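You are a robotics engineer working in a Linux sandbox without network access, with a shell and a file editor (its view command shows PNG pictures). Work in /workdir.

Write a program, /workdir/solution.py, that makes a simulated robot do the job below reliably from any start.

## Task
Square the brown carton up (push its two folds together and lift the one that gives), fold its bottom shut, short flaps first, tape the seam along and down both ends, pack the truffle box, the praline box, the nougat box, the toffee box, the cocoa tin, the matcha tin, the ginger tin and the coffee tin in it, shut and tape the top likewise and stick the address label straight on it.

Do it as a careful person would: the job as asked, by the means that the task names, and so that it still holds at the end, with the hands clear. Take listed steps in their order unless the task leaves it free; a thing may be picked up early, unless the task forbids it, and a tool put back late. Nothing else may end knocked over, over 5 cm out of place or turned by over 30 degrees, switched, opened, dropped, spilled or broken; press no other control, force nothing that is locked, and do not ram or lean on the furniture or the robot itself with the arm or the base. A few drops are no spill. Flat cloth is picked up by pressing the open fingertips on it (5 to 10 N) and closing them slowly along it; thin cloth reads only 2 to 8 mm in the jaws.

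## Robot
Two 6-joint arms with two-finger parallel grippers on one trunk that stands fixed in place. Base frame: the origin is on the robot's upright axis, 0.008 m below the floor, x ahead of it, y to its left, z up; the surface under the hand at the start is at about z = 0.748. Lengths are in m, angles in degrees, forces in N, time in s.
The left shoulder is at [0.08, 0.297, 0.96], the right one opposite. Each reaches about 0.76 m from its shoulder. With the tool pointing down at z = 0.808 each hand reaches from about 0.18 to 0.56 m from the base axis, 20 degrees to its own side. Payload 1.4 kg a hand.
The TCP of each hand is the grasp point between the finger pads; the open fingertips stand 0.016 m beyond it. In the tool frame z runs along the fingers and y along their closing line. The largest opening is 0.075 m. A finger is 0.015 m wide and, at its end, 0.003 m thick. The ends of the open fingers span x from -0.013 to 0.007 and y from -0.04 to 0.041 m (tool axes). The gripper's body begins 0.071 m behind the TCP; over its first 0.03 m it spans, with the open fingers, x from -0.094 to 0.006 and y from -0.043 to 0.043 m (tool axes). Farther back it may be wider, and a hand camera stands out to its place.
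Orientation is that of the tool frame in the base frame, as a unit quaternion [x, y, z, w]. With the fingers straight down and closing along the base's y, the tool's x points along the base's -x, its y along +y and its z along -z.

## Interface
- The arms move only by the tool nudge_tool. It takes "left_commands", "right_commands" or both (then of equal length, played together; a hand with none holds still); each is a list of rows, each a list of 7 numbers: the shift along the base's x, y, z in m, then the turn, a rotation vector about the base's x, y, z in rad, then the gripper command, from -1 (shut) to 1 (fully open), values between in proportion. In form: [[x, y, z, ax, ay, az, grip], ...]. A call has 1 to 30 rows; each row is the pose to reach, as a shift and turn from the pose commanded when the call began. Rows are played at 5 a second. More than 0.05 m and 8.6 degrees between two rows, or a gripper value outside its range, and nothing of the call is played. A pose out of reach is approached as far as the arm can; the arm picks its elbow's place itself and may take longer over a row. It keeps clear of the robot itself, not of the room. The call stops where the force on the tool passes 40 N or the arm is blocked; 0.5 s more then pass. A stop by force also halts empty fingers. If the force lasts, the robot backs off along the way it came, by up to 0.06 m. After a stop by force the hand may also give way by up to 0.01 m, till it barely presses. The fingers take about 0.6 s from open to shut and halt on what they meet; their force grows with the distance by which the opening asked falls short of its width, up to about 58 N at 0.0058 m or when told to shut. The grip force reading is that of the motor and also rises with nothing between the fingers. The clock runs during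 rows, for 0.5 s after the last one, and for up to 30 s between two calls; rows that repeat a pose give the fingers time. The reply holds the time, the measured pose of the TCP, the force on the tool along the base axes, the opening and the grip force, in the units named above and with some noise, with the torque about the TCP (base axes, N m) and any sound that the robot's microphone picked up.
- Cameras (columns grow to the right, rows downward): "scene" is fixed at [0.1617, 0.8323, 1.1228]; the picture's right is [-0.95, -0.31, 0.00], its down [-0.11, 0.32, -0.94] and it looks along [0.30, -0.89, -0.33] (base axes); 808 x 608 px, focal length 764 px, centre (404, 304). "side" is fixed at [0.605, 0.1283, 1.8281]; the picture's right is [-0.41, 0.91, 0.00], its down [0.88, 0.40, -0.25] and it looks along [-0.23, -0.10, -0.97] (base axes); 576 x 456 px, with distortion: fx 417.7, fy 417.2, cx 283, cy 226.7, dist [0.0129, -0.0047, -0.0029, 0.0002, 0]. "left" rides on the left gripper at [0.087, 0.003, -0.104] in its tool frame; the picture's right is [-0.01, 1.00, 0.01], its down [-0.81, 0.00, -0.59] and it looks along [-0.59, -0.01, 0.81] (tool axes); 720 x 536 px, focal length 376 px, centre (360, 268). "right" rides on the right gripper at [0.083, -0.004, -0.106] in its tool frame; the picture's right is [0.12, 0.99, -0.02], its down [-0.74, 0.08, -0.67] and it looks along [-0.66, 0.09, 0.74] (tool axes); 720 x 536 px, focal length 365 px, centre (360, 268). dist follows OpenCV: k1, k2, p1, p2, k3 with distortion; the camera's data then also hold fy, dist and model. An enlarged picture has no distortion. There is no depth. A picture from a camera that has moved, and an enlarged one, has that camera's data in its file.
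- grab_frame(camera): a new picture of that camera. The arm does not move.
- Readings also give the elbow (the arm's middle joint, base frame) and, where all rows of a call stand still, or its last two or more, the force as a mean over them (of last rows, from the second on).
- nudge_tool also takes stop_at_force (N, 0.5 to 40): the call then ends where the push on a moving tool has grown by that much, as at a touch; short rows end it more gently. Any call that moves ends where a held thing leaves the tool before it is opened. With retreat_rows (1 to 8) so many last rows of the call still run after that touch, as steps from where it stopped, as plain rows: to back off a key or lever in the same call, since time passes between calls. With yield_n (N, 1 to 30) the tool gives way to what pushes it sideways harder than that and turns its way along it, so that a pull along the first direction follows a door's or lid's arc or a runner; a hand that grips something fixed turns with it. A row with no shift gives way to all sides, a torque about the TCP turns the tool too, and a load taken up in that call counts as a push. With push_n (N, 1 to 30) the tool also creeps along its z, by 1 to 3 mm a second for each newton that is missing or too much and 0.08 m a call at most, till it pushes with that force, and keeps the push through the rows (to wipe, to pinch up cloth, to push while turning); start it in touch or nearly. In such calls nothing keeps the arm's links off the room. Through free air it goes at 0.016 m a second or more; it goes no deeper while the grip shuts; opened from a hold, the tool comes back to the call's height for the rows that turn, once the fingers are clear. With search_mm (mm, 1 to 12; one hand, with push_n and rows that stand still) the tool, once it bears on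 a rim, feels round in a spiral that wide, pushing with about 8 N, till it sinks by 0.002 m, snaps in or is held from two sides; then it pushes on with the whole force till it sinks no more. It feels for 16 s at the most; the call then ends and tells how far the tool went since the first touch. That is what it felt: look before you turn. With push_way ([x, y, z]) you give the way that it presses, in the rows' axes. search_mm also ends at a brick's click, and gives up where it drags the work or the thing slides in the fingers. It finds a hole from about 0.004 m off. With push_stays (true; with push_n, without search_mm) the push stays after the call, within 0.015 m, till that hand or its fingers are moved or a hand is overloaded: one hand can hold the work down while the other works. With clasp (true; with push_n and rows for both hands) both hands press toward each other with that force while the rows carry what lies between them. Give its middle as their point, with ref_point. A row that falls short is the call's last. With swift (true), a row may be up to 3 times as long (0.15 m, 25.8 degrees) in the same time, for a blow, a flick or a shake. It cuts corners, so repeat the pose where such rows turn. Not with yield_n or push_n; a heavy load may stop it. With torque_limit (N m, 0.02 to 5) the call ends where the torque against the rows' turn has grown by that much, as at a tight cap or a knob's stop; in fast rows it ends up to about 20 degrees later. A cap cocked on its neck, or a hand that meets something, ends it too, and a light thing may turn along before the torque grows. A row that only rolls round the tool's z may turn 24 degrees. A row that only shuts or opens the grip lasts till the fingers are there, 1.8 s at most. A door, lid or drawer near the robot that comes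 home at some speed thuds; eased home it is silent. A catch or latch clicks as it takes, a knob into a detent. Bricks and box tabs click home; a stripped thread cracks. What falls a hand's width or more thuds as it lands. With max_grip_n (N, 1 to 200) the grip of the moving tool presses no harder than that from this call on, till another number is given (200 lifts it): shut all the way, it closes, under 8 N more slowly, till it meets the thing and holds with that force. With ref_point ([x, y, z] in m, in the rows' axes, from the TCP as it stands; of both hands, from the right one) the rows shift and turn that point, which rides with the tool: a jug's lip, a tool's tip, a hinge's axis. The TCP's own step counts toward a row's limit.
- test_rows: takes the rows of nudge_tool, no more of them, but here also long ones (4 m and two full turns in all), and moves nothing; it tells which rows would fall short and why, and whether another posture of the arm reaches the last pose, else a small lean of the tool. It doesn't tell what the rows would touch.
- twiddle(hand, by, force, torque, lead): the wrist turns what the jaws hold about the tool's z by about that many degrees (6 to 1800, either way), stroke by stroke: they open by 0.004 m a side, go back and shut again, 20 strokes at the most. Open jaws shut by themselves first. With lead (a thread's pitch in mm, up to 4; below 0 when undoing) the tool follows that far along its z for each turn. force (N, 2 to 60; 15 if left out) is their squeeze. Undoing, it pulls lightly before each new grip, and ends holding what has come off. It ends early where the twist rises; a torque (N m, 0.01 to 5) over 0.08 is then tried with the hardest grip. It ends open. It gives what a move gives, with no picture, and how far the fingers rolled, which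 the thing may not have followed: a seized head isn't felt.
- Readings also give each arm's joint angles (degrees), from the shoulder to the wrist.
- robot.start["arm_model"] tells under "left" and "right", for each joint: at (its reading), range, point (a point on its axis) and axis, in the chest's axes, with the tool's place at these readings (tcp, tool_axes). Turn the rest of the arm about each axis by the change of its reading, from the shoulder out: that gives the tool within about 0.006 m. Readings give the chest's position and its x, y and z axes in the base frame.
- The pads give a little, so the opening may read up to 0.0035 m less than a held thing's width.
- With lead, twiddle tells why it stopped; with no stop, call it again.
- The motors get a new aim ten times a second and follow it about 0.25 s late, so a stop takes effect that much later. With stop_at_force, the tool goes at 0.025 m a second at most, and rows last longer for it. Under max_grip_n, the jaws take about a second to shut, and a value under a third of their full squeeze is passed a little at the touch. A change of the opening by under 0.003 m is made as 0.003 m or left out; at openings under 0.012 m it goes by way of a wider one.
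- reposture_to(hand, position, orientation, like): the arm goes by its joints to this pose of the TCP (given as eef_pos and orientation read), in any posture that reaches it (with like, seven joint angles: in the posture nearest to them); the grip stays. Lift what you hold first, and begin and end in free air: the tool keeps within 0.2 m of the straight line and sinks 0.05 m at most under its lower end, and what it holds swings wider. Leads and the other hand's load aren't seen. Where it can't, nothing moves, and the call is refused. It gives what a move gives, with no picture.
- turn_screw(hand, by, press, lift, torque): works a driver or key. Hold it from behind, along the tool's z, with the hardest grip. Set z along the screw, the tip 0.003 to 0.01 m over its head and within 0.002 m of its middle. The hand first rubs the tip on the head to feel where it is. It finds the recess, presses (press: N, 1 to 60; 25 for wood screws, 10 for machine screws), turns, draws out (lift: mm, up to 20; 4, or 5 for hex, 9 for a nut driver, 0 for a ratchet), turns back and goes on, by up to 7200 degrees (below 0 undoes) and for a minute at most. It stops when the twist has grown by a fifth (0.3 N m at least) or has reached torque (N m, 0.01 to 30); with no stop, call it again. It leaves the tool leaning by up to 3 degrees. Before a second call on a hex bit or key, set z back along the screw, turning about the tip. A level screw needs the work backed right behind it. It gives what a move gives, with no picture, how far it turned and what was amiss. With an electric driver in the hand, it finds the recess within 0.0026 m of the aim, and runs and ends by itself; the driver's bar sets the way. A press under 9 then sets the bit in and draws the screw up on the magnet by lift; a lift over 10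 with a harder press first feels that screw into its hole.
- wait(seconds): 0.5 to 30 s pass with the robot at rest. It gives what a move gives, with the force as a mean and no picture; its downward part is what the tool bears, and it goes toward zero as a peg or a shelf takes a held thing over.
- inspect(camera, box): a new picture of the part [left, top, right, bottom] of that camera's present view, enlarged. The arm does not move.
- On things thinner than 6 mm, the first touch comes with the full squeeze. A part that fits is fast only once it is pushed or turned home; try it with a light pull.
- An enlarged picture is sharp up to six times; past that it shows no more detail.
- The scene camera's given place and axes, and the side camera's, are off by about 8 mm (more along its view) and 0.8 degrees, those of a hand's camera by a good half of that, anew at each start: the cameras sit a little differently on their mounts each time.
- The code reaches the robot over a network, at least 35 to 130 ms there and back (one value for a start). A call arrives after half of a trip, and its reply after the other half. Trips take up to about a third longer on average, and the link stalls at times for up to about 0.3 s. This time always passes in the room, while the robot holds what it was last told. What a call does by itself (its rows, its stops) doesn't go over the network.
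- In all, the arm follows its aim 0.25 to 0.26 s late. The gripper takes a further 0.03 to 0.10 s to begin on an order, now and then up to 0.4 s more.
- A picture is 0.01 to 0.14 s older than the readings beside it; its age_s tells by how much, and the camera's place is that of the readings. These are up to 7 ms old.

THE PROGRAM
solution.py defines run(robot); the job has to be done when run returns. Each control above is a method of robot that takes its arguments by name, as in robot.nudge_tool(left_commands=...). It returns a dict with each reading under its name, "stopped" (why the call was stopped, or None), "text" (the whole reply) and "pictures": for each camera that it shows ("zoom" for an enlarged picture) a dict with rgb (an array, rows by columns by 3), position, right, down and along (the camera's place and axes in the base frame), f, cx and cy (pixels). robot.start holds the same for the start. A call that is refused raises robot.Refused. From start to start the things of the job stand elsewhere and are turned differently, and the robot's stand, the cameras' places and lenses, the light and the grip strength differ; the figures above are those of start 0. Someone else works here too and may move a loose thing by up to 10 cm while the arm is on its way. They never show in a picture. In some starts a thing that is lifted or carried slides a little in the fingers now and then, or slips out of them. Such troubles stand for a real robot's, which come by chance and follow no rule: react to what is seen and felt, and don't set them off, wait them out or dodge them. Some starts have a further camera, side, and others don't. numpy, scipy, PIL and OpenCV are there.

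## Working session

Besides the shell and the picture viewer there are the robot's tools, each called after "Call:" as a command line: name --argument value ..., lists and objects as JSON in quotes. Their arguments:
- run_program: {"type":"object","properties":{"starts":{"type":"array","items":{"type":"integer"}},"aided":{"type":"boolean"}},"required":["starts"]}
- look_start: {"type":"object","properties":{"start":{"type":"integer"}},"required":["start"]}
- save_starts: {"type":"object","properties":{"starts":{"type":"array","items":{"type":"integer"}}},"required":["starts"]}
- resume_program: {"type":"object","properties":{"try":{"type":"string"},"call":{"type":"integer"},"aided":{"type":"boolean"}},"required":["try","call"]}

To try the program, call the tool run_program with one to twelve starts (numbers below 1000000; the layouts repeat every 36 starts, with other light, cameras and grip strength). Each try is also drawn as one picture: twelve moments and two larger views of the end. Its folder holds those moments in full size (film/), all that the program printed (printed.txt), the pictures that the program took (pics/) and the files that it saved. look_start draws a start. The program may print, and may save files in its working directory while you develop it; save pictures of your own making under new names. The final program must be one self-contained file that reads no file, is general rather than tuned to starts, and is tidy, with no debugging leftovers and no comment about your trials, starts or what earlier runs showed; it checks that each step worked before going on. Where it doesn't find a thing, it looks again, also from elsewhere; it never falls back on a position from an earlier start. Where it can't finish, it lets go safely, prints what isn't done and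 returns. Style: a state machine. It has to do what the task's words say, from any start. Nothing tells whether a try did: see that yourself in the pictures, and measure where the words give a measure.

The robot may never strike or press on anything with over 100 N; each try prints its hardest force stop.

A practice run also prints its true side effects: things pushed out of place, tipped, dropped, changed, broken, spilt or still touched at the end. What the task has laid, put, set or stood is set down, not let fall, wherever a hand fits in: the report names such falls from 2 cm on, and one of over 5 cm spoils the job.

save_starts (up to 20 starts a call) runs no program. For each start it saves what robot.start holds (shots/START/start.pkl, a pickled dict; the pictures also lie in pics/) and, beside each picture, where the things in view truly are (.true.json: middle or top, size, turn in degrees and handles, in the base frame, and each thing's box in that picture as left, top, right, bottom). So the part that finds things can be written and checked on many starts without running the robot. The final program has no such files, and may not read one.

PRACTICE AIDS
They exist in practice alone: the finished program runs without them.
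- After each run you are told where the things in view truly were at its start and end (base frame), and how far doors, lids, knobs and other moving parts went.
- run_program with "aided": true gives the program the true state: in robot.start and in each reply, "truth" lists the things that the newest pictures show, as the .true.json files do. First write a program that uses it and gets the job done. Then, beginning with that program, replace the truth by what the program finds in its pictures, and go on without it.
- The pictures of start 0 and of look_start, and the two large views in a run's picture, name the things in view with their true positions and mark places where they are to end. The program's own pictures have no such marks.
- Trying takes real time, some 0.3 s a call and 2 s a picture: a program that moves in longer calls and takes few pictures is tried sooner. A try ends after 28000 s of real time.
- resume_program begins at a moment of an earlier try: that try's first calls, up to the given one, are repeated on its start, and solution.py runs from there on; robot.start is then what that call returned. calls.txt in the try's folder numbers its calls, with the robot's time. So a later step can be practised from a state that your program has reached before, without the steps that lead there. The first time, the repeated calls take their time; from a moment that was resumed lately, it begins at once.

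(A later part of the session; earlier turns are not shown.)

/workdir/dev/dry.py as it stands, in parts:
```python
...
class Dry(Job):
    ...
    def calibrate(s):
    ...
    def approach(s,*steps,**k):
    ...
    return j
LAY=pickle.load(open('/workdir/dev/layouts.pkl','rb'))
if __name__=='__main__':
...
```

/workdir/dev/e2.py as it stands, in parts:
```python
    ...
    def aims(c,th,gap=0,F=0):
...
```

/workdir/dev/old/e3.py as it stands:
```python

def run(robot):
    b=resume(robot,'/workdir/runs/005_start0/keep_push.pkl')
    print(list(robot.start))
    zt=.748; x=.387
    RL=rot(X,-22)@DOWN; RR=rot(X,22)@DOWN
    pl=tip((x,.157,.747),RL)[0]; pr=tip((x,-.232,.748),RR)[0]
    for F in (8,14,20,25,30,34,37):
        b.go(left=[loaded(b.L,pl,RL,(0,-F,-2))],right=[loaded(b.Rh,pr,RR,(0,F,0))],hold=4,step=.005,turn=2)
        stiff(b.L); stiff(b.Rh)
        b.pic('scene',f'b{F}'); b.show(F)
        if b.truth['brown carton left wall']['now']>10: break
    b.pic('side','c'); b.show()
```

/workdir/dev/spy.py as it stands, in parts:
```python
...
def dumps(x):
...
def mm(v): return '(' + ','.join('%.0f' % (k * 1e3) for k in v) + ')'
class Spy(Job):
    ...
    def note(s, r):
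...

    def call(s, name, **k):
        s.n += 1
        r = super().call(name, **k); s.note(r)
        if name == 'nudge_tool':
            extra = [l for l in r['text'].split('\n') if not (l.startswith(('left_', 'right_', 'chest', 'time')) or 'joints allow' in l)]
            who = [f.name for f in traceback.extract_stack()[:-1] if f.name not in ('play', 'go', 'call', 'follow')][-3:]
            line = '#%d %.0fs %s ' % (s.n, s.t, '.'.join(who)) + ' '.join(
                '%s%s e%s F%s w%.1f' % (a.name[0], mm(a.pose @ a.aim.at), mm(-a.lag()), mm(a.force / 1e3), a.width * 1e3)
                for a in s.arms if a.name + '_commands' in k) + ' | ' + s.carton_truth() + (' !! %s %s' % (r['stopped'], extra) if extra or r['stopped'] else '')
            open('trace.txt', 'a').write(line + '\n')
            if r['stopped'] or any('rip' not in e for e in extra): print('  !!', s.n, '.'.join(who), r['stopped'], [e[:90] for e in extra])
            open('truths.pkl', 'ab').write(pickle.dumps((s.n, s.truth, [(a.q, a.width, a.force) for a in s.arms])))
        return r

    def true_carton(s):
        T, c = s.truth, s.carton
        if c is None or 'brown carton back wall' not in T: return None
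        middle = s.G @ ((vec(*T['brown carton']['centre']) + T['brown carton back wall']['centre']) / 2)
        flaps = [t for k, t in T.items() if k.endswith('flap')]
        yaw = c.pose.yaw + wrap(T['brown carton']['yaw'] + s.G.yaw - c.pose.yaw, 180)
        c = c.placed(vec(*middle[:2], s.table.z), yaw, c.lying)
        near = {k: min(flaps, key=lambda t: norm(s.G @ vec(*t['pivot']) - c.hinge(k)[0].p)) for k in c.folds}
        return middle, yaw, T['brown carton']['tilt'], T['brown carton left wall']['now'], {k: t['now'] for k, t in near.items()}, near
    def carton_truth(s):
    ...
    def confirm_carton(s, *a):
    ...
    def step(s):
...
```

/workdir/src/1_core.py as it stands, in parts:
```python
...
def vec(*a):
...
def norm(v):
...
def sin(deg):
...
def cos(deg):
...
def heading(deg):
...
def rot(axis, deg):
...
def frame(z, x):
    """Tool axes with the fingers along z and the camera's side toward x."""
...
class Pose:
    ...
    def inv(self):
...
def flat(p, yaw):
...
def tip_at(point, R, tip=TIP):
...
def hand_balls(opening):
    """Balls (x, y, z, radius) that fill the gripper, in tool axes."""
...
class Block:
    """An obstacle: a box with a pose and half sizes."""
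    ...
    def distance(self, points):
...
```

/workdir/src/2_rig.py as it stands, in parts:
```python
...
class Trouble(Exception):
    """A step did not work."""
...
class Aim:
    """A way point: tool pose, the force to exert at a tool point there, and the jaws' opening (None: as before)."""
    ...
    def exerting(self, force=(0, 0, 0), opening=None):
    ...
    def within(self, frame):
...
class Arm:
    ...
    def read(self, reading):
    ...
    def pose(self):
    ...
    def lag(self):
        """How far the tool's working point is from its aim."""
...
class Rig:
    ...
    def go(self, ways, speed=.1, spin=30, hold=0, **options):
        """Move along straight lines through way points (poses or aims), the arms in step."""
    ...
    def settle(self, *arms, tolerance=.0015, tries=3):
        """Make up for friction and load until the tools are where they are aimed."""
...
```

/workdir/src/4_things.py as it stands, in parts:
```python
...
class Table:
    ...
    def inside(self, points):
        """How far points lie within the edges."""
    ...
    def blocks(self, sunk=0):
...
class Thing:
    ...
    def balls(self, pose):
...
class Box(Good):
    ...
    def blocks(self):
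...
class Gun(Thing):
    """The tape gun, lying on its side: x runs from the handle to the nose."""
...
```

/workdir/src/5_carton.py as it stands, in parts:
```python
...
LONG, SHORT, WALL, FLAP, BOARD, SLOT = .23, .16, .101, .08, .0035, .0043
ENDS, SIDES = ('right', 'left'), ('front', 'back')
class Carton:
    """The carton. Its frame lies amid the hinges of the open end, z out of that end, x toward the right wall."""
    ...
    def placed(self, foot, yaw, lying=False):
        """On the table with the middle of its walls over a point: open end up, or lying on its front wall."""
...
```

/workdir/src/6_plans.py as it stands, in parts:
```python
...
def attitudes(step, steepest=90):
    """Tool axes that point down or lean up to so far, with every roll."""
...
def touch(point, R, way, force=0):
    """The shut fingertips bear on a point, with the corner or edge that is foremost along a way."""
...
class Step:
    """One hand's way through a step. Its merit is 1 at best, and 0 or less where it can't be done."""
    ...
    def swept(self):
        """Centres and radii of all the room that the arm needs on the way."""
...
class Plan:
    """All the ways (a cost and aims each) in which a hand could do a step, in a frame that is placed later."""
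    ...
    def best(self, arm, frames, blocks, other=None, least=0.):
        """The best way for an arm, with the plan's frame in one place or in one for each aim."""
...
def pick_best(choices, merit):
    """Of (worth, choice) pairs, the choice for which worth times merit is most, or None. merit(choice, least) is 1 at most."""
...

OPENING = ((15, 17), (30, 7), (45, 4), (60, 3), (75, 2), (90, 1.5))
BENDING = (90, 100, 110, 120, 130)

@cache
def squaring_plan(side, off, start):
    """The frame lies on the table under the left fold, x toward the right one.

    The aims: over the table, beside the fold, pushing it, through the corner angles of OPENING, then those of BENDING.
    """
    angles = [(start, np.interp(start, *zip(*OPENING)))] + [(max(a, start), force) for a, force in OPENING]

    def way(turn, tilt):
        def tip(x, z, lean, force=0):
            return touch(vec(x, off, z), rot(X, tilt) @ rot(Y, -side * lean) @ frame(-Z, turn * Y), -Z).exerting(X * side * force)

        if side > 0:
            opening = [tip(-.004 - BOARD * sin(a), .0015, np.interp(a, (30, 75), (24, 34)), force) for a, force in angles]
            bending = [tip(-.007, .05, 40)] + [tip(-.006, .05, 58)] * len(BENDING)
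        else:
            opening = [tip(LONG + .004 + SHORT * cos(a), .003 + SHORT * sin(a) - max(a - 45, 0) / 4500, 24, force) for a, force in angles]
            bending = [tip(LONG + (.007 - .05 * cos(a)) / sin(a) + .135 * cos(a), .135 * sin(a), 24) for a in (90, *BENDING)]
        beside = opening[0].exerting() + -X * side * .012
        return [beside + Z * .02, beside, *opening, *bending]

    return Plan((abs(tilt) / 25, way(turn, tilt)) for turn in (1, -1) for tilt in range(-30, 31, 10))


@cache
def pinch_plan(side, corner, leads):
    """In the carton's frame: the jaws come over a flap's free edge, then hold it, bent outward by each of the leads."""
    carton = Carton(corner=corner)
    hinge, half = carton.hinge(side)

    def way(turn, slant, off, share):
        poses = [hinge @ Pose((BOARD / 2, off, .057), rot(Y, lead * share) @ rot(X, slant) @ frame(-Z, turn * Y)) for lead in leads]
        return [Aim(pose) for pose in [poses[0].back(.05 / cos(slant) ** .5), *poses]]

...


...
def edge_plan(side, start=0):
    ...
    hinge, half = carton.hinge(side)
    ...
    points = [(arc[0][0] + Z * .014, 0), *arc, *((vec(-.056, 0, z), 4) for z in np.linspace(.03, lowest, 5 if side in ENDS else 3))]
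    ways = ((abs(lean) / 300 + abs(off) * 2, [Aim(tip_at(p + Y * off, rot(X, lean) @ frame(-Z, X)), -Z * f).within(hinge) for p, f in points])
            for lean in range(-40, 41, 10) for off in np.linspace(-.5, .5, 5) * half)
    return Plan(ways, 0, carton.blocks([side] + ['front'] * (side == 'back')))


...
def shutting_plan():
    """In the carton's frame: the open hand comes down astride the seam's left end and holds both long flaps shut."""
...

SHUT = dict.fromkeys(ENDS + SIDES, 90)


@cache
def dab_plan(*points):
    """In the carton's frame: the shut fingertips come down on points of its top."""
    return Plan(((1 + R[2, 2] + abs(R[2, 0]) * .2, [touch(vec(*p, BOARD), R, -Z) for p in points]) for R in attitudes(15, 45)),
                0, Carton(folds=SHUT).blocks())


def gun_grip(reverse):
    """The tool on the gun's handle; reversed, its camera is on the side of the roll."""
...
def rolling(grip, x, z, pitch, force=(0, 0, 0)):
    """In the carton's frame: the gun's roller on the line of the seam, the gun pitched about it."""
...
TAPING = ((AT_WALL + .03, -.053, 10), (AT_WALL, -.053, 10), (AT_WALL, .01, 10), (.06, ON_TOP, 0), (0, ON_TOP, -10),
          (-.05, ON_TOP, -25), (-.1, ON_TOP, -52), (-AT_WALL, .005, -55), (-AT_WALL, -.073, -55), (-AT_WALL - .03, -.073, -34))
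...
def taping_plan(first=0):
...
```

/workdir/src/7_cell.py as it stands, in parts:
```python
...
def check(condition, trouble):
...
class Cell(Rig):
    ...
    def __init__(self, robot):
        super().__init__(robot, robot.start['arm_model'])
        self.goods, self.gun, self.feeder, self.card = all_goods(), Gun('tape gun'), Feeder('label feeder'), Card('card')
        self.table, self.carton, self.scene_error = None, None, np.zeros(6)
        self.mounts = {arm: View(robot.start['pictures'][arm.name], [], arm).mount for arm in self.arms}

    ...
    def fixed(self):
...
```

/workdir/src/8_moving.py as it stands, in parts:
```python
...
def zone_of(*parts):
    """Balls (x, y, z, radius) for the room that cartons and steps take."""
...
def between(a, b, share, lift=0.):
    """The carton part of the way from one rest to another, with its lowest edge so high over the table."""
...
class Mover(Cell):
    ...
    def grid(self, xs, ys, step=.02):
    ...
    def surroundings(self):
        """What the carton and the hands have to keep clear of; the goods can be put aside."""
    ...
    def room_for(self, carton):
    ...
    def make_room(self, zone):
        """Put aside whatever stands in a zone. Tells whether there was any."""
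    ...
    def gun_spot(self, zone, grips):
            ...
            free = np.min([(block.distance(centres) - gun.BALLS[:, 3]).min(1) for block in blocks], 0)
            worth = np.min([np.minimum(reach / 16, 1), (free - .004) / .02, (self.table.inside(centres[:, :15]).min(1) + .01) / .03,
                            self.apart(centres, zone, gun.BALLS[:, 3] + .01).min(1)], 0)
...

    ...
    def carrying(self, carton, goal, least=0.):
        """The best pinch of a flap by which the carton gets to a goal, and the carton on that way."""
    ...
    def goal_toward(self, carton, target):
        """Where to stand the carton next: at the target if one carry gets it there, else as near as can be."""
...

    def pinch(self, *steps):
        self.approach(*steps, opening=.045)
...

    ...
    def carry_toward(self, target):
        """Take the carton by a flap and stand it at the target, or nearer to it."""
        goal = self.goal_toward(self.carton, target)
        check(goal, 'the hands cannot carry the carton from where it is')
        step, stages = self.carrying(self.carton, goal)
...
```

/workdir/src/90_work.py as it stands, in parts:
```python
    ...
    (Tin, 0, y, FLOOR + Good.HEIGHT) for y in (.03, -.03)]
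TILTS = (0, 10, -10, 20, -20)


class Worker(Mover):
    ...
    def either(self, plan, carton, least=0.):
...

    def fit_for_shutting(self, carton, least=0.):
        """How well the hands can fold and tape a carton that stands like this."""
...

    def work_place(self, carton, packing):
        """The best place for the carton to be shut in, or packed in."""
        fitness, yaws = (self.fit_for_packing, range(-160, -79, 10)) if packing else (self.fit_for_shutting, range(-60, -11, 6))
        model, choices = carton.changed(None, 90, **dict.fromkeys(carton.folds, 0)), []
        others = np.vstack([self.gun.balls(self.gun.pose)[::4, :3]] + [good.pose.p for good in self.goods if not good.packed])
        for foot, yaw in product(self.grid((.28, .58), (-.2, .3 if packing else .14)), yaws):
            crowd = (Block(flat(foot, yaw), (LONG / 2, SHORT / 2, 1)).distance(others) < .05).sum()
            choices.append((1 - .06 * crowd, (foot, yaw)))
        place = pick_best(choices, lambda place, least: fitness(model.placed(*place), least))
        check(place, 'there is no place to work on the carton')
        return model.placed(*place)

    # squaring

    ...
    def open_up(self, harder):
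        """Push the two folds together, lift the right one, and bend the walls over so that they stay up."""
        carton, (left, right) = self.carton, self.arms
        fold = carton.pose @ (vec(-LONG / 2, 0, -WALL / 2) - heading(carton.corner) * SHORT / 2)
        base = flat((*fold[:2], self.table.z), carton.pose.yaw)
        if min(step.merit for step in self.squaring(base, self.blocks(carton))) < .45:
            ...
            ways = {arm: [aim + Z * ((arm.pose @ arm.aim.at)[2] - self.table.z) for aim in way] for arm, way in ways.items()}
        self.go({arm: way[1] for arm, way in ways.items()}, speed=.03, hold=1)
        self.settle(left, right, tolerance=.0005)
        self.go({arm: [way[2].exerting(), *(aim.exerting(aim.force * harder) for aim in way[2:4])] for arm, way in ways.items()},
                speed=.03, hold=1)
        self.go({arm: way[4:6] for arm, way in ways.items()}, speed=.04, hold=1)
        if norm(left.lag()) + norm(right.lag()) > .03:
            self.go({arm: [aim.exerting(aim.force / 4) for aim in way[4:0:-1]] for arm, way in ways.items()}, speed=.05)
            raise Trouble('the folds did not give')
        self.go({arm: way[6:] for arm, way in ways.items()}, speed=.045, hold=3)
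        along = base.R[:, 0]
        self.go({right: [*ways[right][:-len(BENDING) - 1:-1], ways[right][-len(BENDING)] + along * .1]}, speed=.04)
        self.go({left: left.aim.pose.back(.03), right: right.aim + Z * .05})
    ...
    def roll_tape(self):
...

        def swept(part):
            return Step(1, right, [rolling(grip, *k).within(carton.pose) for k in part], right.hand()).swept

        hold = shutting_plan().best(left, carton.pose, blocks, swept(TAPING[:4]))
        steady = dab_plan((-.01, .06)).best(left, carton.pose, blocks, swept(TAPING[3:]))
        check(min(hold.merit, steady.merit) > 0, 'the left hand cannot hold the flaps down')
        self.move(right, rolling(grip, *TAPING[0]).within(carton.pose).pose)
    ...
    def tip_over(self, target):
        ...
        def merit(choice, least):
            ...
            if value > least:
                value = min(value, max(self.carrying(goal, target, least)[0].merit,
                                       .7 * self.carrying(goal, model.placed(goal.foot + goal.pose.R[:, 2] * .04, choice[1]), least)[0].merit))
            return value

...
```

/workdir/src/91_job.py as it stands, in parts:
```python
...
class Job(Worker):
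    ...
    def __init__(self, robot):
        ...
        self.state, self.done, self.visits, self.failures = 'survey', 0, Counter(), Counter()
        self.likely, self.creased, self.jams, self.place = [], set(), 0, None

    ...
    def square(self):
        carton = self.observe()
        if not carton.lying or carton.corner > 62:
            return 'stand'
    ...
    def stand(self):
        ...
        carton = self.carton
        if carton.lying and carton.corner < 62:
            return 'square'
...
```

```bash
cd /workdir/dev; ls; grep -n "def " fold.py; cat e3.py | head -70
```

```text
box.py
cal.pkl
cal0.pkl
cal6.pkl
core.py
crop.py
dry.py
e1.py
e10.py
e11.py
e12.py
e13.py
e14.py
e15.py
e16.py
e17.py
e18.py
e19.py
e2.py
e20.py
e21.py
e22.py
e23.py
e24.py
e25.py
e3.py
e4.py
e5.py
e6.py
e7.py
e8.py
e9.py
fold.py
grid.py
gun.py
hull.py
lay.py
layouts.pkl
mk.sh
old
q
rig.py
see.py
spy.py
t1.py
t2.py
t3.py
t4.py
t5.py
t6.py
t7.py
t8.py
t9.py
u.py
v.sh
xlib.py
3:def merit(b, arm, way, blocks, opening=0, other=True):
10:def on_flap(C, side, fold, slant, turn, off, r=.058):
15:def push_way(b, arm, C, side, blocks, folds, offs=(-.04, -.02, 0, .02, .04), other=True, rho=.055, verbose=True):
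48:def crease_way(C, side, cam, lv, lu, off, deep=.03):
61:def best(options, score):
67:def edge_way(C, side, cam, lean, off, deep=.045, start=0, force=7, shift=0):
80:def press_edge(b, arm, C, side, B, deep=.045, start=0, show=True, offs=None, force=8, shift=0, cams=(1,)):
101:def squeeze_way(C, side, cam, lean, tilt, off, deep=.03):
107:def squeeze(b, arm, C, side, B, widths=(.05, .03, .02, .012)):
118:def hold_way(C, cam, lean, off, gap=.05):
126:def true_gun(b):
131:def take_gun(b, gun, reverse, B):
142:def lay_gun(b, gun, g, B):
149:def gun_spot(b, B, zt, home):
165:def shut(b, C, B, force=14, off=-.08):
175:def local(C, arm):
179:def steady(b, C, B, path, force=16):
196:def body_corners():
203:def roll(b, K, zt, turn, B, force=8, tag='r'):
224:    def go(l, **k): b.go({arm: [Aim(way[i] + n * gap, -n * f + Z * lift, at=at) for i, f, gap, lift in l] for arm, (way, at, n) in ways.items()}, **k); b.say()

def run(robot):
    b=Dev(robot,n=38); L,R=b.arms; zt=.748; start0(b)
    b.go({L:L.pose+vec(0,.03,.10),R:R.pose+vec(0,-.08,.04)},hold=1)
    b.pic('scene'); b.brief('C','lw','rw','Bw')
    c=(b.c('left wall')+b.c('right wall'))/2; Bw=b.c('back wall')
    H=vec(Bw[0]-.0505,c[1]-.01,Bw[2])
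    P=lambda H,psi: pinch(H,rot(Y,psi)@X,-Y,30)
    low=P(H,35)+vec(-.004,0,-.022)
    b.travel({L:low.back(.06)},b.things(zt)+[Block(Pose(c),(.13,.18,.048))],opening=.06)
    b.go({L:low},speed=.06); b.pic('scene','a')
    b.go({L:[Aim(P(H,35),opening=.02)]},speed=.04); b.jaws(L,0); b.say(L)
    b.pic('scene','b'); b.brief('C','Bw')
    b.keep('pinched')
    for i,(x,h,psi) in enumerate(((.37,.16,50),(.42,.21,70),(.45,.235,85),(.49,.215,88),(.52,.195,88),(.53,.181,88))):
        b.go({L:P(vec(x,H[1],zt+h),psi)},speed=.06,spin=20,hold=2); b.say(L)
        b.pic('scene',f'c{i}'); b.brief('C','Bw')
    b.keep('stood')
    b.jaws(L,.03); b.go({L:L.pose.back(.05)},speed=.05,hold=2)
    b.pic('scene','d'); b.brief('C','Bw')
    b.keep('free')
```

```bash
cd /workdir; cat > dev/tr.sh <<'E'
#!/bin/sh
# tr.sh run from to
awk -v a=$2 -v b=$3 '{n=substr($1,2)+0} n>=a && n<=b' /workdir/runs/$1/trace.txt | sed 's/ f-*0\/-*0\/-*0\/-*0//; s/ [0-9]*s / /' | cut -c1-210
E
chmod +x dev/tr.sh; dev/tr.sh 060_start1 72 82; dev/tr.sh 060_start1 99 109
```

```text
#75 step.square.open_up l(380,159,738) e(-6,6,-26) F(-3,1,8) w0.0 r(481,-257,741) e(2,-3,-30) F(-1,-0,5) w0.0 | T(467,-44,7) y-77 t0 c2
#76 step.square.open_up l(385,159,738) e(-1,4,-0) F(-4,1,4) w0.0 r(477,-257,747) e(-3,-1,9) F(5,-1,-2) w0.0 | T(467,-44,7) y-77 t0 c2
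#77 square.open_up.settle l(385,157,738) e(-1,1,-1) F(-2,1,1) w0.0 r(480,-256,749) e(0,0,-0) F(-1,-0,-0) w0.0 | T(467,-44,7) y-77 t0 c2
#78 square.open_up.settle l(389,154,739) e(4,-2,-0) F(-2,1,0) w0.0 | T(467,-44,7) y-77 t0 c2
#79 square.open_up.settle l(387,154,738) e(1,-1,-0) F(2,1,1) w0.0 | T(467,-44,7) y-77 t0 c2
#80 step.square.open_up l(413,77,777) e(27,-79,39) F(0,-0,1) w0.0 r(442,-158,812) e(-37,99,63) F(-0,-0,-1) w0.0 | T(479,-74,7) y-77 t0 c2
#81 step.square.open_up l(393,128,747) e(5,-16,9) F(-0,-2,1) w0.0 r(460,-179,863) e(-15,60,78) F(1,-1,-1) w0.0 | T(479,-74,7) y-77 t0 c2
#82 step.square.open_up l(383,151,738) e(-5,5,-0) F(3,-1,-1) w0.0 r(483,-255,757) e(17,-57,-100) F(-7,1,1) w0.0 | T(479,-74,7) y-77 t0 c2
#102 step.square.open_up l(437,136,740) e(-5,4,-26) F(-1,1,5) w0.0 r(533,-277,742) e(-2,-2,-31) F(-2,-0,5) w0.0 | T(480,-75,7) y-77 t0 c2
#103 step.square.open_up l(433,133,739) e(1,1,2) F(-2,0,0) w0.0 r(523,-280,743) e(-3,0,5) F(3,-1,-1) w0.0 | T(480,-75,7) y-77 t0 c2
#104 square.open_up.settle l(434,132,740) e(2,0,1) F(0,1,-0) w0.0 r(527,-280,751) e(2,-0,2) F(2,0,-1) w0.0 | T(480,-75,7) y-77 t0 c2
#105 square.open_up.settle l(432,131,739) e(0,-1,-0) F(-1,-0,1) w0.0 r(524,-280,749) e(-1,-0,0) F(2,-1,-1) w0.0 | T(480,-75,7) y-77 t0 c2
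#106 square.open_up.settle l(431,131,738) e(-1,-1,-0) F(-5,1,1) w0.0 r(527,-280,751) e(1,0,2) F(-3,-0,0) w0.0 | T(480,-75,7) y-77 t0 c2
#107 step.square.open_up l(434,111,743) e(2,-20,4) F(-6,19,-1) w0.0 r(518,-249,800) e(-8,31,51) F(4,-19,4) w0.0 | T(480,-70,32) y-78 t0 c21
#108 step.square.open_up l(435,118,740) e(0,-2,1) F(1,3,-0) w0.0 r(513,-219,858) e(-8,44,74) F(4,-4,0) w0.0 | T(477,-51,62) y-78 t1 c44
#109 step.square.open_up l(433,130,782) e(-1,8,43) F(-2,3,-0) w0.0 r(488,-64,895) e(-24,159,39) F(-0,1,6) w0.0 | T(462,24,79) y-77 t0 c109
```

```bash
cd /workdir/dev; cat > /tmp/a.py <<'E'
from dry import *
j=Dry(7,LAY[7]); j.calibrate()
j.table.pose=flat((.15,.6,j.table.z),0)
grip=gun_grip(True); R=j.right; L=j.left
hand=np.vstack([hand_balls(.02),Gun('').balls(grip.inv())])
B=j.fixed()
for yaw in (-60,-50,-40,-30):
    print('yaw',yaw,' tape/hold/steady/folds ; y=',np.arange(-.2,.05,.04))
    for x in np.arange(.34,.52,.04):
        row=[]
        for y in np.arange(-.2,.05,.04):
          o=[]
          for closed in (False,True):
            c=Carton(closed=closed).placed(vec(x,y,j.table.z),yaw)
            t=taping_plan().best(R,c.pose,B).merit
            if t<=0: o.append('....'); continue
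            sw=lambda part: Step(1,R,[rolling(grip,*k).within(c.pose) for k in part],hand).swept
            h=shutting_plan().best(L,c.pose,B,sw(TAPING[:4])).merit; s=dab_plan((-.01,.06)).best(L,c.pose,B,sw(TAPING[3:])).merit
            f=min(j.either(p,c).merit for p in [*map(edge_plan,ENDS+SIDES),*map(squeeze_plan,ENDS)])
            o.append(''.join('%d'%min(9,max(0,m*10)) for m in (t,h,s,f)))
          row.append('|'.join(o))
        print('%.2f'%x,'  '.join(row))
E
python3 /tmp/a.py 2>&1 | tail -30 || true; cp /tmp/a.py t10.py; python3 t10.py
```

```text
Traceback (most recent call last):
  File "/tmp/a.py", line 1, in <module>
    from dry import *
ModuleNotFoundError: No module named 'dry'
yaw -60  tape/hold/steady/folds ; y= [-0.2  -0.16 -0.12 -0.08 -0.04  0.    0.04]
0.34 ....|....  1926|....  2906|....  2904|....  1902|....  ....|....  ....|....
0.38 9802|....  9905|....  9908|....  9906|....  9904|....  1903|....  ....|....
0.42 9801|6902  9904|6905  9907|6907  9906|6906  9904|....  5902|....  ....|....
0.46 9801|9801  9804|9904  9906|9906  9904|9904  9903|9903  9901|6901  ....|5900
0.50 9801|9801  9803|9803  9803|9905  9803|9903  9901|9902  9900|9900  ....|2900
yaw -50  tape/hold/steady/folds ; y= [-0.2  -0.16 -0.12 -0.08 -0.04  0.    0.04]
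0.34 ....|....  ....|....  ....|....  ....|....  ....|....  ....|....  ....|....
0.38 2870|....  2970|....  3973|....  4906|....  4907|....  2906|....  ....|....
0.42 9820|....  9950|....  9952|....  9905|....  9906|....  9906|....  2902|....
0.46 9800|9820  9800|9920  9901|9922  9904|9904  9905|9906  9902|8906  8902|....
0.50 5800|9800  9800|9900  9801|9901  9902|9903  9902|9905  9900|9904  9900|9902
yaw -40  tape/hold/steady/folds ; y= [-0.2  -0.16 -0.12 -0.08 -0.04  0.    0.04]
0.34 ....|....  ....|....  ....|....  ....|....  ....|....  ....|....  ....|....
0.38 ....|....  ....|....  ....|....  ....|....  ....|....  ....|....  ....|....
0.42 9870|....  9970|....  9970|....  9970|....  9972|....  9904|....  5902|....
0.46 ....|1860  6860|1970  9970|1970  9970|1970  9931|1931  9902|1903  9900|1905
0.50 ....|....  ....|9820  ....|9970  ....|9970  ....|9920  0900|9902  ....|9901
yaw -30  tape/hold/steady/folds ; y= [-0.2  -0.16 -0.12 -0.08 -0.04  0.    0.04]
0.34 0880|....  ....|....  ....|....  ....|....  ....|....  ....|....  ....|....
0.38 3870|....  2980|....  ....|....  ....|....  ....|....  ....|....  ....|....
0.42 ....|....  ....|....  3980|....  2980|....  2980|....  3980|....  4972|....
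0.46 ....|....  ....|....  ....|....  ....|....  ....|....  ....|....  ....|....
0.50 ....|....  ....|....  ....|....  ....|....  ....|....  ....|....  ....|....
```

```bash
cd /workdir/dev; cat > t11.py <<'E'
from dry import *
j=Dry(7,LAY[7]); j.calibrate()
j.table.pose=flat((.15,.6,j.table.z),0)
B=j.fixed()
for yaw in (-60,-50,-40):
    print('yaw',yaw,' edge r l f b, squeeze r l; left|right arm; y=',np.arange(-.16,.01,.04))
    for x in np.arange(.38,.52,.04):
        row=[]
        for y in np.arange(-.16,.01,.04):
            c=Carton().placed(vec(x,y,j.table.z),yaw)
            row.append('|'.join(''.join('%d'%min(9,max(0,10*p.best(a,c.pose,B).merit)) for p in [*map(edge_plan,ENDS+SIDES),*map(squeeze_plan,ENDS)]) for a in j.arms))
        print('%.2f'%x,'  '.join(row))
print(np.degrees(j.left.chain.limits))
E
python3 t11.py; sed -n 109,128p ../src/1_core.py;  sed -n 176,252p ../src/1_core.py
```

```text
yaw -60  edge r l f b, squeeze r l; left|right arm; y= [-0.16 -0.12 -0.08 -0.04  0.  ]
0.38 008806|583099  008808|880099  008708|861098  029508|843087  039408|834076
0.42 008806|484079  008707|780078  008608|880077  028408|860076  039208|840065
0.46 008603|484078  008606|680067  008407|880066  008307|760065  028108|520064
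0.50 007403|382056  008304|580056  008306|350056  008107|220054  008007|200033
yaw -50  edge r l f b, squeeze r l; left|right arm; y= [-0.16 -0.12 -0.08 -0.04  0.  ]
0.38 008906|087089  008908|385089  008908|682079  009908|880077  029808|880066
0.42 008805|087079  008907|286079  008908|582077  008908|780066  029708|880066
0.46 008801|087069  008805|186067  008907|481056  008708|580056  008608|240055
0.50 007800|087047  008803|184046  008806|270046  008607|230036  008507|020033
yaw -40  edge r l f b, squeeze r l; left|right arm; y= [-0.16 -0.12 -0.08 -0.04  0.  ]
0.38 005907|088079  006908|087079  007908|187079  009908|384078  009908|681067
0.42 006806|088079  007907|087079  008908|087069  008908|285067  009908|480056
0.46 007803|088069  008806|087058  008907|087057  008908|183046  008908|260046
0.50 007800|088047  008803|087047  008805|085026  008906|050006  008908|020006
[[-148.  173.]
 [ -88.  118.]
 [   2.  175.]
 [ -88.   88.]
 [   2.  178.]
 [-118.  118.]]
TIP = vec(-.003, 0, .016)
STIFFNESS = vec(80, 80, 80, 10, 10, 10)


def tip_at(point, R, tip=TIP):
    return Pose(point - R @ tip, R)


def hand_balls(opening):
    """Balls (x, y, z, radius) that fill the gripper, in tool axes."""
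    balls = []
    for z, xs, out, r in ((.011, (-.008, .002), .002, .005), (0, (-.009, .001), .003, .007),
                          (-.018, (-.022, -.002), .005, .010), (-.038, (-.048, -.026, -.005), .008, .013),
                          (-.058, (-.082, -.055, -.03, -.007), .011, .014)):
        balls += [(x, s * (opening / 2 + out), z, r) for x in xs for s in (1, -1)]
    balls += [(x, y, -.086, .023) for x in (-.075, -.044, -.013) for y in (-.024, .024)]
    balls += [(-.044, 0, -.125, .04), (-.044, 0, -.166, .042), (.095, 0, -.118, .019)]
    balls += [(x, 0, -.125, .009) for x in (.01, .03, .05, .07)]
    return np.array(balls)

    def balls(self, Q, hand):
        """Centres (rows, balls, 3) and radii of the arm's balls, then of the given ones of the hand."""
        links = self.frames(Q)
        arm = np.stack([links[i][0] @ b[:3] + links[i][1] for i, b in zip(self.link, self.link_ball)], 1)
        R, t = links[-1]
        tool = (self.tool @ hand[:, :3]) @ R.transpose(0, 2, 1) + t[:, None]
        return np.concatenate([arm, tool], 1), np.r_[self.link_ball[:, 3], hand[:, 3]]

    def solve_all(self, P, R):
        """Joint angles for rows of tool places and axes, and their margins in degrees (below 0: out of reach)."""
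        w = P + R @ self.wrist - self.base
        turn = np.arctan2(w[:, 1], w[:, 0])
        c, s = np.cos(turn), np.sin(turn)
        yaw = np.arcsin(np.clip(c * R[:, 1, 2] - s * R[:, 0, 2], -1, 1))
        pitch = (np.arctan2(-R[:, 2, 2], c * R[:, 0, 2] + s * R[:, 1, 2]) + np.pi / 2) % (2 * np.pi) - np.pi / 2
        roll = np.arctan2(c * R[:, 1, 0] - s * R[:, 0, 0], c * R[:, 1, 1] - s * R[:, 0, 1])
        a = np.hypot(w[:, 0], w[:, 1]) - (self.shoulder[0] - self.base[0]) - self.neck * np.cos(pitch)
        b = w[:, 2] - (self.shoulder[2] - self.base[2]) + self.neck * np.sin(pitch)
        d = np.hypot(a, b)
        elbow = np.arccos(np.clip((d * d - self.upper ** 2 - self.fore ** 2) / (2 * self.upper * self.fore), -1, 1))
        lift = np.arctan2(a, b) - np.arctan2(self.fore * np.sin(elbow), self.upper + self.fore * np.cos(elbow))
        elbow += self.bend - np.pi / 2
        Q = self.LEVEL + self.sign * np.column_stack([turn, lift, elbow, pitch - lift - elbow, yaw, roll])
        margin = np.degrees(np.minimum(Q - self.limits[:, 0], self.limits[:, 1] - Q).min(1))
        return Q, np.minimum(margin, (self.upper + self.fore - d) * 1000)

    def solve(self, pose):
        Q, margin = self.solve_all(pose.p[None], pose.R[None])
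        return Q[0], margin[0]

    def strain(self, q, forces):
        """How far the soft joints give while the arm exerts (force, point) pairs."""
        _, points, axes = self.joints(q)
        return sum(np.sum(axes * np.cross(at - points, force), 1) for force, at in forces) / STIFFNESS


# ---------------------------------------------------------------- room and paths

class Block:
    """An obstacle: a box with a pose and half sizes."""

    def __init__(self, pose, half):
        self.pose, self.half = pose, np.array(half, float)

    def distance(self, points):
        d = np.abs((points - self.pose.p) @ self.pose.R) - self.half
        return np.sqrt((np.maximum(d, 0) ** 2).sum(-1)) + np.minimum(d.max(-1), 0)


ROBOT = [Block(Pose(middle), half) for middle, half in (
    ((.02, 0, .62), (.135, .49, .275)), ((.06, .3, .94), (.055, .06, .05)), ((.06, -.3, .94), (.055, .06, .05)),
    ((-.03, 0, 1.2), (.035, .04, .5)), ((-.03, 0, 1.56), (.12, .12, .1)))]


def gap_between(a, b):
    """Least gap between two sets of balls, row by row."""
    d = np.linalg.norm(a[0][:, :, None] - b[0][:, None], axis=-1) - a[1][:, None] - b[1]
    return d.min((1, 2))


class Space:
    """The room as one arm has it, with its hand's balls and the other arm's."""

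    def __init__(self, chain, hand, blocks, other=None):
        self.chain, self.hand, self.blocks, self.other = chain, hand, ROBOT + list(blocks), other
        self.slack = np.r_[np.full(len(chain.link), .008), np.clip(np.linalg.norm(hand[:, :3], axis=1) * .05, 0, .008)]

    def gaps(self, Q):
        centres, radii = self.chain.balls(Q, self.hand)
        centres, radii = centres[:, 2:], (radii + self.slack)[2:]
        gap = np.min([(b.distance(centres[:, 1:]) - radii[1:]).min(1) for b in self.blocks], 0)
        own = len(self.chain.link) - 2
        gap = np.minimum(gap, .02 + gap_between((centres[:, :3], radii[:3]), (centres[:, own:], radii[own:])))
        if self.other is not None:
            gap = np.minimum(gap, gap_between((centres, radii), self.other))
        return gap
```

```bash
cd /workdir; cat > dev/ed.py <<'E'
"""ed(file, old, new): exact single replacement in src."""
import glob
def ed(part, old, new):
    f,=glob.glob('/workdir/src/%s_*.py'%part) if not str(part).endswith('.py') else ['/workdir/dev/'+part]
    s=open(f).read(); assert s.count(old)==1,(f,s.count(old),old[:70]); open(f,'w').write(s.replace(old,new))
def put(part, name, new):
    """Replace the whole def/class called name (Class.method allowed as just method if unique)."""
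    import ast
    f,=glob.glob('/workdir/src/%s_*.py'%part) if not str(part).endswith('.py') else ['/workdir/dev/'+part]
    s=open(f).read(); tree=ast.parse(s); scope=tree
    if '.' in name:
        c,name=name.split('.'); scope,=[n for n in tree.body if getattr(n,'name',0)==c]
    cands=[n for top in scope.body for n in [top]+(top.body if isinstance(top,ast.ClassDef) else []) if getattr(n,'name',0)==name]
    assert len(cands)==1,(name,len(cands)); n=cands[0]; L=s.split('\n'); a=min([n.lineno]+[d.lineno for d in n.decorator_list])-1
    new=new.strip('\n'); L[a:n.end_lineno+(0 if new else 1+(n.col_offset==0))]=new.split('\n') if new else []
    open(f,'w').write('\n'.join(L))
E
cd dev; python3 - <<'E'
from ed import *
put(6,'squaring_plan','''
@cache
def squaring_plan(side, off, start):
    """The frame lies on the table under the left fold, x toward the right one.

    The aims: over the table, beside the fold, at it, through the corner angles of OPENING, then those of BENDING.
    The left fingertips bear on the lower board of their fold, the right fingers' flank on the upper board of theirs.
    """
    angles = [start] + [max(a, start) for a, _ in OPENING]

    def way(turn, tilt):
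        def tip(x, z, lean, force):
            return touch(vec(x, off, z), rot(X, tilt) @ rot(Y, -side * lean) @ frame(-Z, turn * Y), -Z).exerting(X * side * force)

        forces = np.interp(angles, *zip(*OPENING))
        if side > 0:
            opening = [tip(-BOARD * sin(a), .001, np.interp(a, (30, 75), (24, 34)), force) for a, force in zip(angles, forces)]
            bending = [tip(-.007, .05, 40, 0)] + [tip(-.006, .05, 58, 1.5)] * len(BENDING)
        else:
            opening = [tip(LONG + .001 + SHORT * cos(a) + BOARD * sin(a), max(SHORT * sin(a) - .004 - a / 9000, .003), 7, force)
                       for a, force in zip(angles, forces)]
            bending = [tip(LONG + (.007 - .05 * cos(a)) / sin(a) + .14 * cos(a), .14 * sin(a), 24, 1.5) for a in (90, *BENDING)]
        beside = opening[0].exerting() + -X * side * .016
        return [beside + Z * .02, beside, *opening, *bending]

    return Plan((abs(tilt) / 25, way(turn, tilt)) for turn in (1, -1) for tilt in range(-30, 31, 10))
''')
ed(6,"OPENING = ((15, 17), (30, 7), (45, 4), (60, 3), (75, 2), (90, 1.5))\nBENDING = (90, 100, 110, 120, 130)",
     "OPENING = ((9, 17), (18, 8), (28, 4), (45, 2.5), (60, 1.5), (75, 1), (90, 1))\nBENDING = (90, 100, 110, 120, 132)")
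ed(6,'''    ways = ((abs(lean) / 300 + abs(off) * 2, [Aim(tip_at(p + Y * off, rot(X, lean) @ frame(-Z, X)), -Z * f).within(hinge) for p, f in points])
            for lean in range(-40, 41, 10) for off in np.linspace(-.5, .5, 5) * half)
''','''    ways = ((abs(lean) / 300 + abs(off) * 2 + abs(skew) / 120,
             [Aim(tip_at(p + Y * off, rot(Z, skew) @ rot(X, lean) @ frame(-Z, X)), -Z * f).within(hinge) for p, f in points])
            for lean, skew, off in product(range(-40, 41, 10), range(-30, 31, 15), np.linspace(-.5, .5, 5) * half))
''')
ed(6,'''SHUT = dict.fromkeys(ENDS + SIDES, 90)


@cache
def dab_plan(*points):
    """In the carton's frame: the shut fingertips come down on points of its top."""
    return Plan(((1 + R[2, 2] + abs(R[2, 0]) * .2, [touch(vec(*p, BOARD), R, -Z) for p in points]) for R in attitudes(15, 45)),
                0, Carton(folds=SHUT).blocks())
''','''SHUT = dict.fromkeys(ENDS + SIDES, 90)
STEADY = ((-.04, .06), (0, .06), (.04, .06))


@cache
def dab_plan(*points):
    """In the carton's frame: the shut fingertips come down on one of these points of its top."""
    return Plan(((.7 * (1 + R[2, 2]) + abs(R[2, 0]) * .2, [touch(vec(*p, BOARD), R, -Z)]) for p in points for R in attitudes(15, 60)),
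                0, Carton(folds=SHUT).blocks())
''')
ed('t10.py',"dab_plan((-.01,.06))","dab_plan(*STEADY)")
ed('t10.py',"(-60,-50,-40,-30)","(-56,-50,-44,-38)")
ed('t10.py',"np.arange(.34,.52,.04)","np.arange(.38,.55,.04)")
E
python3 t10.py
```

```text
yaw -56  tape/hold/steady/folds ; y= [-0.2  -0.16 -0.12 -0.08 -0.04  0.    0.04]
0.38 9977|....  9967|....  9957|....  9908|....  9907|....  2907|....  ....|....
0.42 9867|1977  9967|1968  9927|1968  9907|1908  9906|1908  9906|....  3906|....
0.46 9857|9867  9826|9968  9906|9958  9906|9907  9906|9908  9905|3908  6903|....
0.50 9805|9857  9805|9827  9805|9907  9905|9907  9904|9906  9902|9906  3900|9905
0.54 1800|9806  9803|9806  9801|9805  9800|9905  9800|9904  9900|9902  ....|9900
yaw -50  tape/hold/steady/folds ; y= [-0.2  -0.16 -0.12 -0.08 -0.04  0.    0.04]
0.38 2875|....  2977|....  3987|....  4957|....  4907|....  2906|....  ....|....
0.42 9875|....  9977|....  9967|....  9957|....  9906|....  9906|....  2906|....
0.46 9864|9874  9866|9977  9966|9978  9925|9968  9905|9907  9905|8907  8902|....
0.50 5864|9864  9864|9966  9844|9967  9904|9956  9903|9906  9900|9905  9900|9903
0.54 ....|7854  ....|9855  ....|9844  2800|9914  4800|9903  4900|9900  2900|9900
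yaw -44  tape/hold/steady/folds ; y= [-0.2  -0.16 -0.12 -0.08 -0.04  0.    0.04]
0.38 ....|....  ....|....  ....|....  ....|....  ....|....  ....|....  ....|....
0.42 9872|....  9975|....  9987|....  9987|....  9956|....  9905|....  3905|....
0.46 7862|7873  9874|7974  9976|7976  9965|7977  9945|7967  9904|7906  9902|4905
0.50 ....|9863  ....|9974  4864|9976  8964|9976  9930|9965  9900|9904  8900|9902
0.54 ....|....  ....|....  ....|5864  ....|9964  ....|9960  ....|9910  ....|9900
yaw -38  tape/hold/steady/folds ; y= [-0.2  -0.16 -0.12 -0.08 -0.04  0.    0.04]
0.38 ....|....  ....|....  ....|....  ....|....  ....|....  ....|....  ....|....
0.42 9871|....  9982|....  9995|....  9996|....  9986|....  9935|....  8904|....
0.46 ....|....  1872|....  8974|....  9984|....  9984|....  9954|....  9900|....
0.50 ....|....  ....|3871  ....|9973  ....|9975  ....|9974  ....|9964  ....|9900
0.54 ....|....  ....|....  ....|....  ....|....  ....|....  ....|....  ....|....
```

```bash
cd /workdir/dev; python3 - <<'E'
from ed import *
ed(6,'''@cache
def pinch_plan(''','''@cache
def sliding_plan(side, corner):
    """In a lying carton's frame: the fingertips bear on one end of the wall that it lies on."""
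    carton = Carton(corner=corner)
    end = vec(-side * (LONG / 2 + BOARD), .001, -WALL / 2) - heading(corner) * SHORT / 2

    def way(turn, tilt, lean):
        aim = touch(end, rot(X, tilt - 90) @ rot(Y, -side * lean) @ frame(-Z, turn * Y), -Y)
        return [aim + vec(-side * .025, .02, 0), aim + -X * side * .015, aim + X * side * .004] + [aim.exerting(X * side * 4.5)] * 5

    return Plan(((abs(k[1]) / 40 + k[2] / 200, way(*k)) for k in product((1, -1), range(-30, 31, 10), range(25, 66, 10))), 0, carton.blocks())


@cache
def pinch_plan(''')
put(90,'fit_for_shutting','''
    def holding(self, carton, grip=gun_grip(True)):
        """The left hand's steps while the gun goes along: it holds the flaps shut, then the carton steady."""
        hand = np.vstack([hand_balls(.02), self.gun.balls(grip.inv())])
        return [plan.best(self.left, carton.pose, self.fixed(), Step(1, self.right, [rolling(grip, *k).within(carton.pose) for k in part], hand).swept)
                for plan, part in ((shutting_plan(), TAPING[:4]), (dab_plan(*STEADY), TAPING[3:]))]

    def fit_for_shutting(self, carton, least=0.):
        """How well the hands can fold and tape a carton that stands like this."""
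        merit = self.room_for(carton)
        if merit > least:
            merit = min(merit, taping_plan().best(self.right, carton.pose, self.fixed(), None, least).merit)
        if merit > least:
            merit = min(merit, *(step.merit for step in self.holding(carton)))
        for plan in [*map(edge_plan, ENDS + SIDES), *map(squeeze_plan, ENDS)]:
            if merit > least:
                merit = min(merit, self.either(plan, carton, least).merit)
        return merit
''')
put(90,'work_place','''
    def work_place(self, carton, packing):
        """The best place for the carton to be shut in, or packed in. It is best amid the range that the arms allow."""
        fitness, (middle, usual), (far, turn) = (self.fit_for_packing, PACKING_RANGE, (2, 600)) if packing else (
            self.fit_for_shutting, SHUTTING_RANGE[carton.closed], (.25, 40))
        others, choices = np.vstack([self.gun.balls(self.gun.pose)[::4, :3]] + [good.pose.p for good in self.goods if not good.packed]), []
        for foot, change in product(self.grid((.28, .58), (-.22, .3), .015), np.linspace(-1, 1, 9) * (40 if packing else 12)):
            crowd = (Block(flat(foot, usual + change), (LONG / 2, SHORT / 2, 1)).distance(others) < .05).sum()
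            choices.append((1 - .05 * crowd - norm(foot[:2] - middle) / far - abs(change) / turn, (foot, usual + change)))
        place = pick_best(choices, lambda place, least: fitness(carton.placed(*place), least))
        check(place, 'there is no place to work on the carton')
        return carton.placed(*place)
''')
ed(90,"TILTS = (0, 10, -10, 20, -20)\n","TILTS = (0, 10, -10, 20, -20)\nPACKING_RANGE, SHUTTING_RANGE = ((.42, .05), -120), (((.43, -.125), -47), ((.475, -.125), -47))\n")
ed(90,'''        self.go({arm: way[1] for arm, way in ways.items()}, speed=.03, hold=1)
        self.settle(left, right, tolerance=.0005)
        self.go({arm: [way[2].exerting(), *(aim.exerting(aim.force * harder) for aim in way[2:4])] for arm, way in ways.items()},
                speed=.03, hold=1)
        self.go({arm: way[4:6] for arm, way in ways.items()}, speed=.04, hold=1)
        if norm(left.lag()) + norm(right.lag()) > .03:
            self.go({arm: [aim.exerting(aim.force / 4) for aim in way[4:0:-1]] for arm, way in ways.items()}, speed=.05)
            raise Trouble('the folds did not give')
        self.go({arm: way[6:] for arm, way in ways.items()}, speed=.045, hold=3)
        along = base.R[:, 0]
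''','''        self.go({arm: way[1] for arm, way in ways.items()}, speed=.03, hold=1)
        self.settle(left, right, tolerance=.001)
        along = base.R[:, 0]
        self.go({arm: way[2].exerting() + along * arm.side * .006 for arm, way in ways.items()}, speed=.03, hold=1)
        for first, last, share in ((2, 3, .35), (2, 4, harder), (4, 7, 1)):
            self.go({arm: [aim.exerting(aim.force * share) for aim in way[first:last]] for arm, way in ways.items()}, speed=.035, hold=1)
            if abs((left.lag() - right.lag()) @ along) > .025:
                self.go({arm: [aim.exerting() for aim in way[last - 1::-1]] for arm, way in ways.items()}, speed=.05)
                raise Trouble('the folds did not give')
        self.go({arm: way[7:] for arm, way in ways.items()}, speed=.045, hold=3)
''')
ed(90,'''        def swept(part):
            return Step(1, right, [rolling(grip, *k).within(carton.pose) for k in part], right.hand()).swept

        hold = shutting_plan().best(left, carton.pose, blocks, swept(TAPING[:4]))
        steady = dab_plan((-.01, .06)).best(left, carton.pose, blocks, swept(TAPING[3:]))
''','''        hold, steady = self.holding(carton, grip)
''')
ed(90,'''        carton, (left, right) = self.carton, self.arms
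        blocks, grip = self.blocks(carton), right.grip
''','''        carton, (left, right), grip = self.carton, self.arms, self.right.grip
''')
ed(90,'''                value = min(value, max(self.carrying(goal, target, least)[0].merit,
                                       .7 * self.carrying(goal, model.placed(goal.foot + goal.pose.R[:, 2] * .04, choice[1]), least)[0].merit))
''','''                value = min(value, self.fit_for_standing(goal, target, least))
''')
ed(8,'''    def pinch(self, *steps):''','''    def fit_for_standing(self, carton, target, least=0.):
        """How well a lying carton can be stood up, at best right at the target."""
        goals = ((1, target.foot, target.pose.yaw), (.7, carton.foot + carton.pose.R[:, 2] * .03, carton.pose.yaw))
        return max(worth * self.carrying(carton, carton.placed(foot, yaw), least)[0].merit for worth, foot, yaw in goals)

    def sliding(self, goal, least=0.):
        stages = [between(self.carton, goal, share) for share in (0, 0, 0, 0, .25, .5, .75, 1)]
        blocks = self.table.blocks(.011) + self.surroundings()[1:]
        return [sliding_plan(arm.side, round(goal.corner)).best(arm, [stage.pose for stage in stages], blocks, None, least) for arm in self.arms]

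    def slide_for(self, target):
        """Take the lying carton between both hands and slide it to where it can be stood up."""
        start = self.carton

        def merit(choice, least):
            goal = start.placed(*choice, True)
            value = self.room_for(goal)
            if value > least:
                value = min(value, *(step.merit * 1.5 for step in self.sliding(goal, least / 1.5)))
            return min(value, self.fit_for_standing(goal, target, least)) if value > least else value

        choice = pick_best([(1 - norm(foot - start.foot) * 2 - abs(turn) / 150, (foot, start.pose.yaw + turn))
                            for foot in self.grid((.34, .56), (-.16, .17), .03) for turn in (-15, 0, 15)], merit)
        check(choice, 'there is no room to stand the carton up')
        goal = start.placed(*choice, True)
        steps = self.sliding(goal)
        self.make_room(zone_of(*steps, goal, between(start, goal, .5)))
        self.approach(*steps, opening=0)
        self.confirm_carton()
        self.carton, self.likely = goal, [start]
        self.go({step.arm: step.aims[1:4] for step in steps}, speed=.04, hold=1)
        away = {step.arm: goal.pose.R @ vec(-step.arm.side * .025, .01, 0) for step in steps}
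        self.go({step.arm: [*step.aims[4:], step.aims[-1].exerting(), step.aims[-1].exerting() + away[step.arm]] for step in steps}, speed=.05, spin=15)

    def pinch(self, *steps):''')
ed(8,'''        goal = self.goal_toward(self.carton, target)
''','''        if self.carton.lying and self.fit_for_standing(self.carton, target) < .3:
            return self.slide_for(target)
        goal = self.goal_toward(self.carton, target)
''')
ed(8,"(self.table.inside(centres[:, :15]).min(1) + .01) / .03","(self.table.inside(centres[:, :15]).min(1) - .01) / .03")
ed(91,"carton.corner > 62","carton.corner > 45")
ed(91,"carton.corner < 62","carton.corner < 45")
ed(91,"        self.likely, self.creased, self.jams, self.place = [], set(), 0, None","        self.creased, self.jams, self.place = set(), 0, None")
ed(7,"self.table, self.carton, self.scene_error = None, None, np.zeros(6)","self.table, self.carton, self.likely, self.scene_error = None, None, [], np.zeros(6)")
put('spy.py','call','''
    def call(s, name, **k):
        s.n += 1
        r = super().call(name, **k); s.note(r)
        if name == 'nudge_tool':
            s.extra += [l for l in r['text'].split('\\n') if not (l.startswith(('left_', 'right_', 'chest', 'time')) or 'joints allow' in l)]
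            open('truths.pkl', 'ab').write(pickle.dumps((s.n, s.truth, [(a.q, a.width, a.force) for a in s.arms])))
        return r

    def play(s, rows, **k):
        s.extra = []
        stopped = super().play(rows, **k)
        who = [f.name for f in traceback.extract_stack()[:-1] if f.name not in ('play', 'go', 'call', 'follow', 'move', 'approach')][-2:]
        line = '#%d %.0fs %s ' % (s.n, s.t, '.'.join(who)) + ' '.join(
            '%s%s e%s F%s w%.0f' % (a.name[0], mm(a.pose @ a.aim.at - Z * (s.table.z if s.table else 0)), mm(-a.lag()), mm(a.force / 1e3), a.width * 1e3)
            for a in rows) + ' | ' + s.carton_truth() + (' !! %s %s' % (stopped or '', s.extra) if s.extra or stopped else '')
        open('trace.txt', 'a').write(line + '\\n')
        if stopped or any('rip' not in e for e in s.extra): print('  !!', s.n, '.'.join(who), stopped, [e[:90] for e in s.extra])
        return stopped
''')
E
(timeout 280 python3 dry.py 1 2 4 7 9 10 > /tmp/d1.txt 2>&1 &  timeout 280 python3 dry.py 11 13 14 15 16 17 > /tmp/d2.txt 2>&1; wait); cat /tmp/d1.txt /tmp/d2.txt | cut -c1-600
```

```text
1 FAIL stand: the hand cannot get at the coffee tin @['carry_toward', 'carry_toward', 'make_room', 'shift_good', 'shift_good'] cpu 29 sim 53 P(0.45,-0.13,-47) survey:1.0/27s square:0.7 g
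2 ok cpu 154 sim 1358 P(0.45,-0.13,-47) survey:1.0/25s square:0.4 g g g GUN1(0.33,-0.30,-76) C(0.44,0.01,-83) C(0.45,-0.13,-47) stand:0.0/21s fold:0.7/11s GUN1(0.29,-0.58,20) tape:0.2/13s lay_gun_down:1.0/5s P(0.45,0.05,-120) turn_over:1.0/11s C(0.45,0.05,-120) set_up:0.8 g g g P(0.48,-0.13,-47) pack:0.3/35s C(0.48,-0.13,-47) stand:0.9 fold:0.7 tape:0.8 lay_gun_down:1.0/11s return_gun:1.0/11s label:0.8 clear_hands:1.0
11 FAIL label: the left hand does not reach [ 0.438 -0.16   0.879] @['stick_label', 'dab'] cpu 133 sim 1274 P(0.45,-0.12,-47) survey:1.0/35s g square:0.4 C(0.45,-0.12,-47) stand:0.3/5s fold:0.7/11s GUN1(0.58,-0.35,60) tape:0.7/9s lay_gun_down:1.0/7s P(0.43,0.06,-110) turn_over:1.0/10s C(0.43,0.06,-110) set_up:0.8 g g g P(0.48,-0.13,-47) pack:0.3/40s C(0.48,-0.13,-47) stand:0.9 fold:0.7 tape:0.7 lay_gun_down:1.0/4s return_gun:0.9
13 FAIL label: the left hand does not reach [ 0.438 -0.16   0.88 ] @['stick_label', 'dab'] cpu 127 sim 1298 P(0.48,-0.13,-47) survey:1.0/38s g square:0.7 C(0.48,-0.13,-47) stand:0.1/4s fold:0.6/8s GUN1(0.43,-0.65,20) tape:0.5/7s lay_gun_down:1.0/9s P(0.45,0.06,-100) turn_over:1.0/7s C(0.45,0.06,-100) set_up:0.8 g g g g P(0.48,-0.13,-47) pack:0.3/35s C(0.48,-0.13,-47) stand:0.9 fold:0.7 tape:0.7 lay_gun_down:1.0/7s return_gun:1.0
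```

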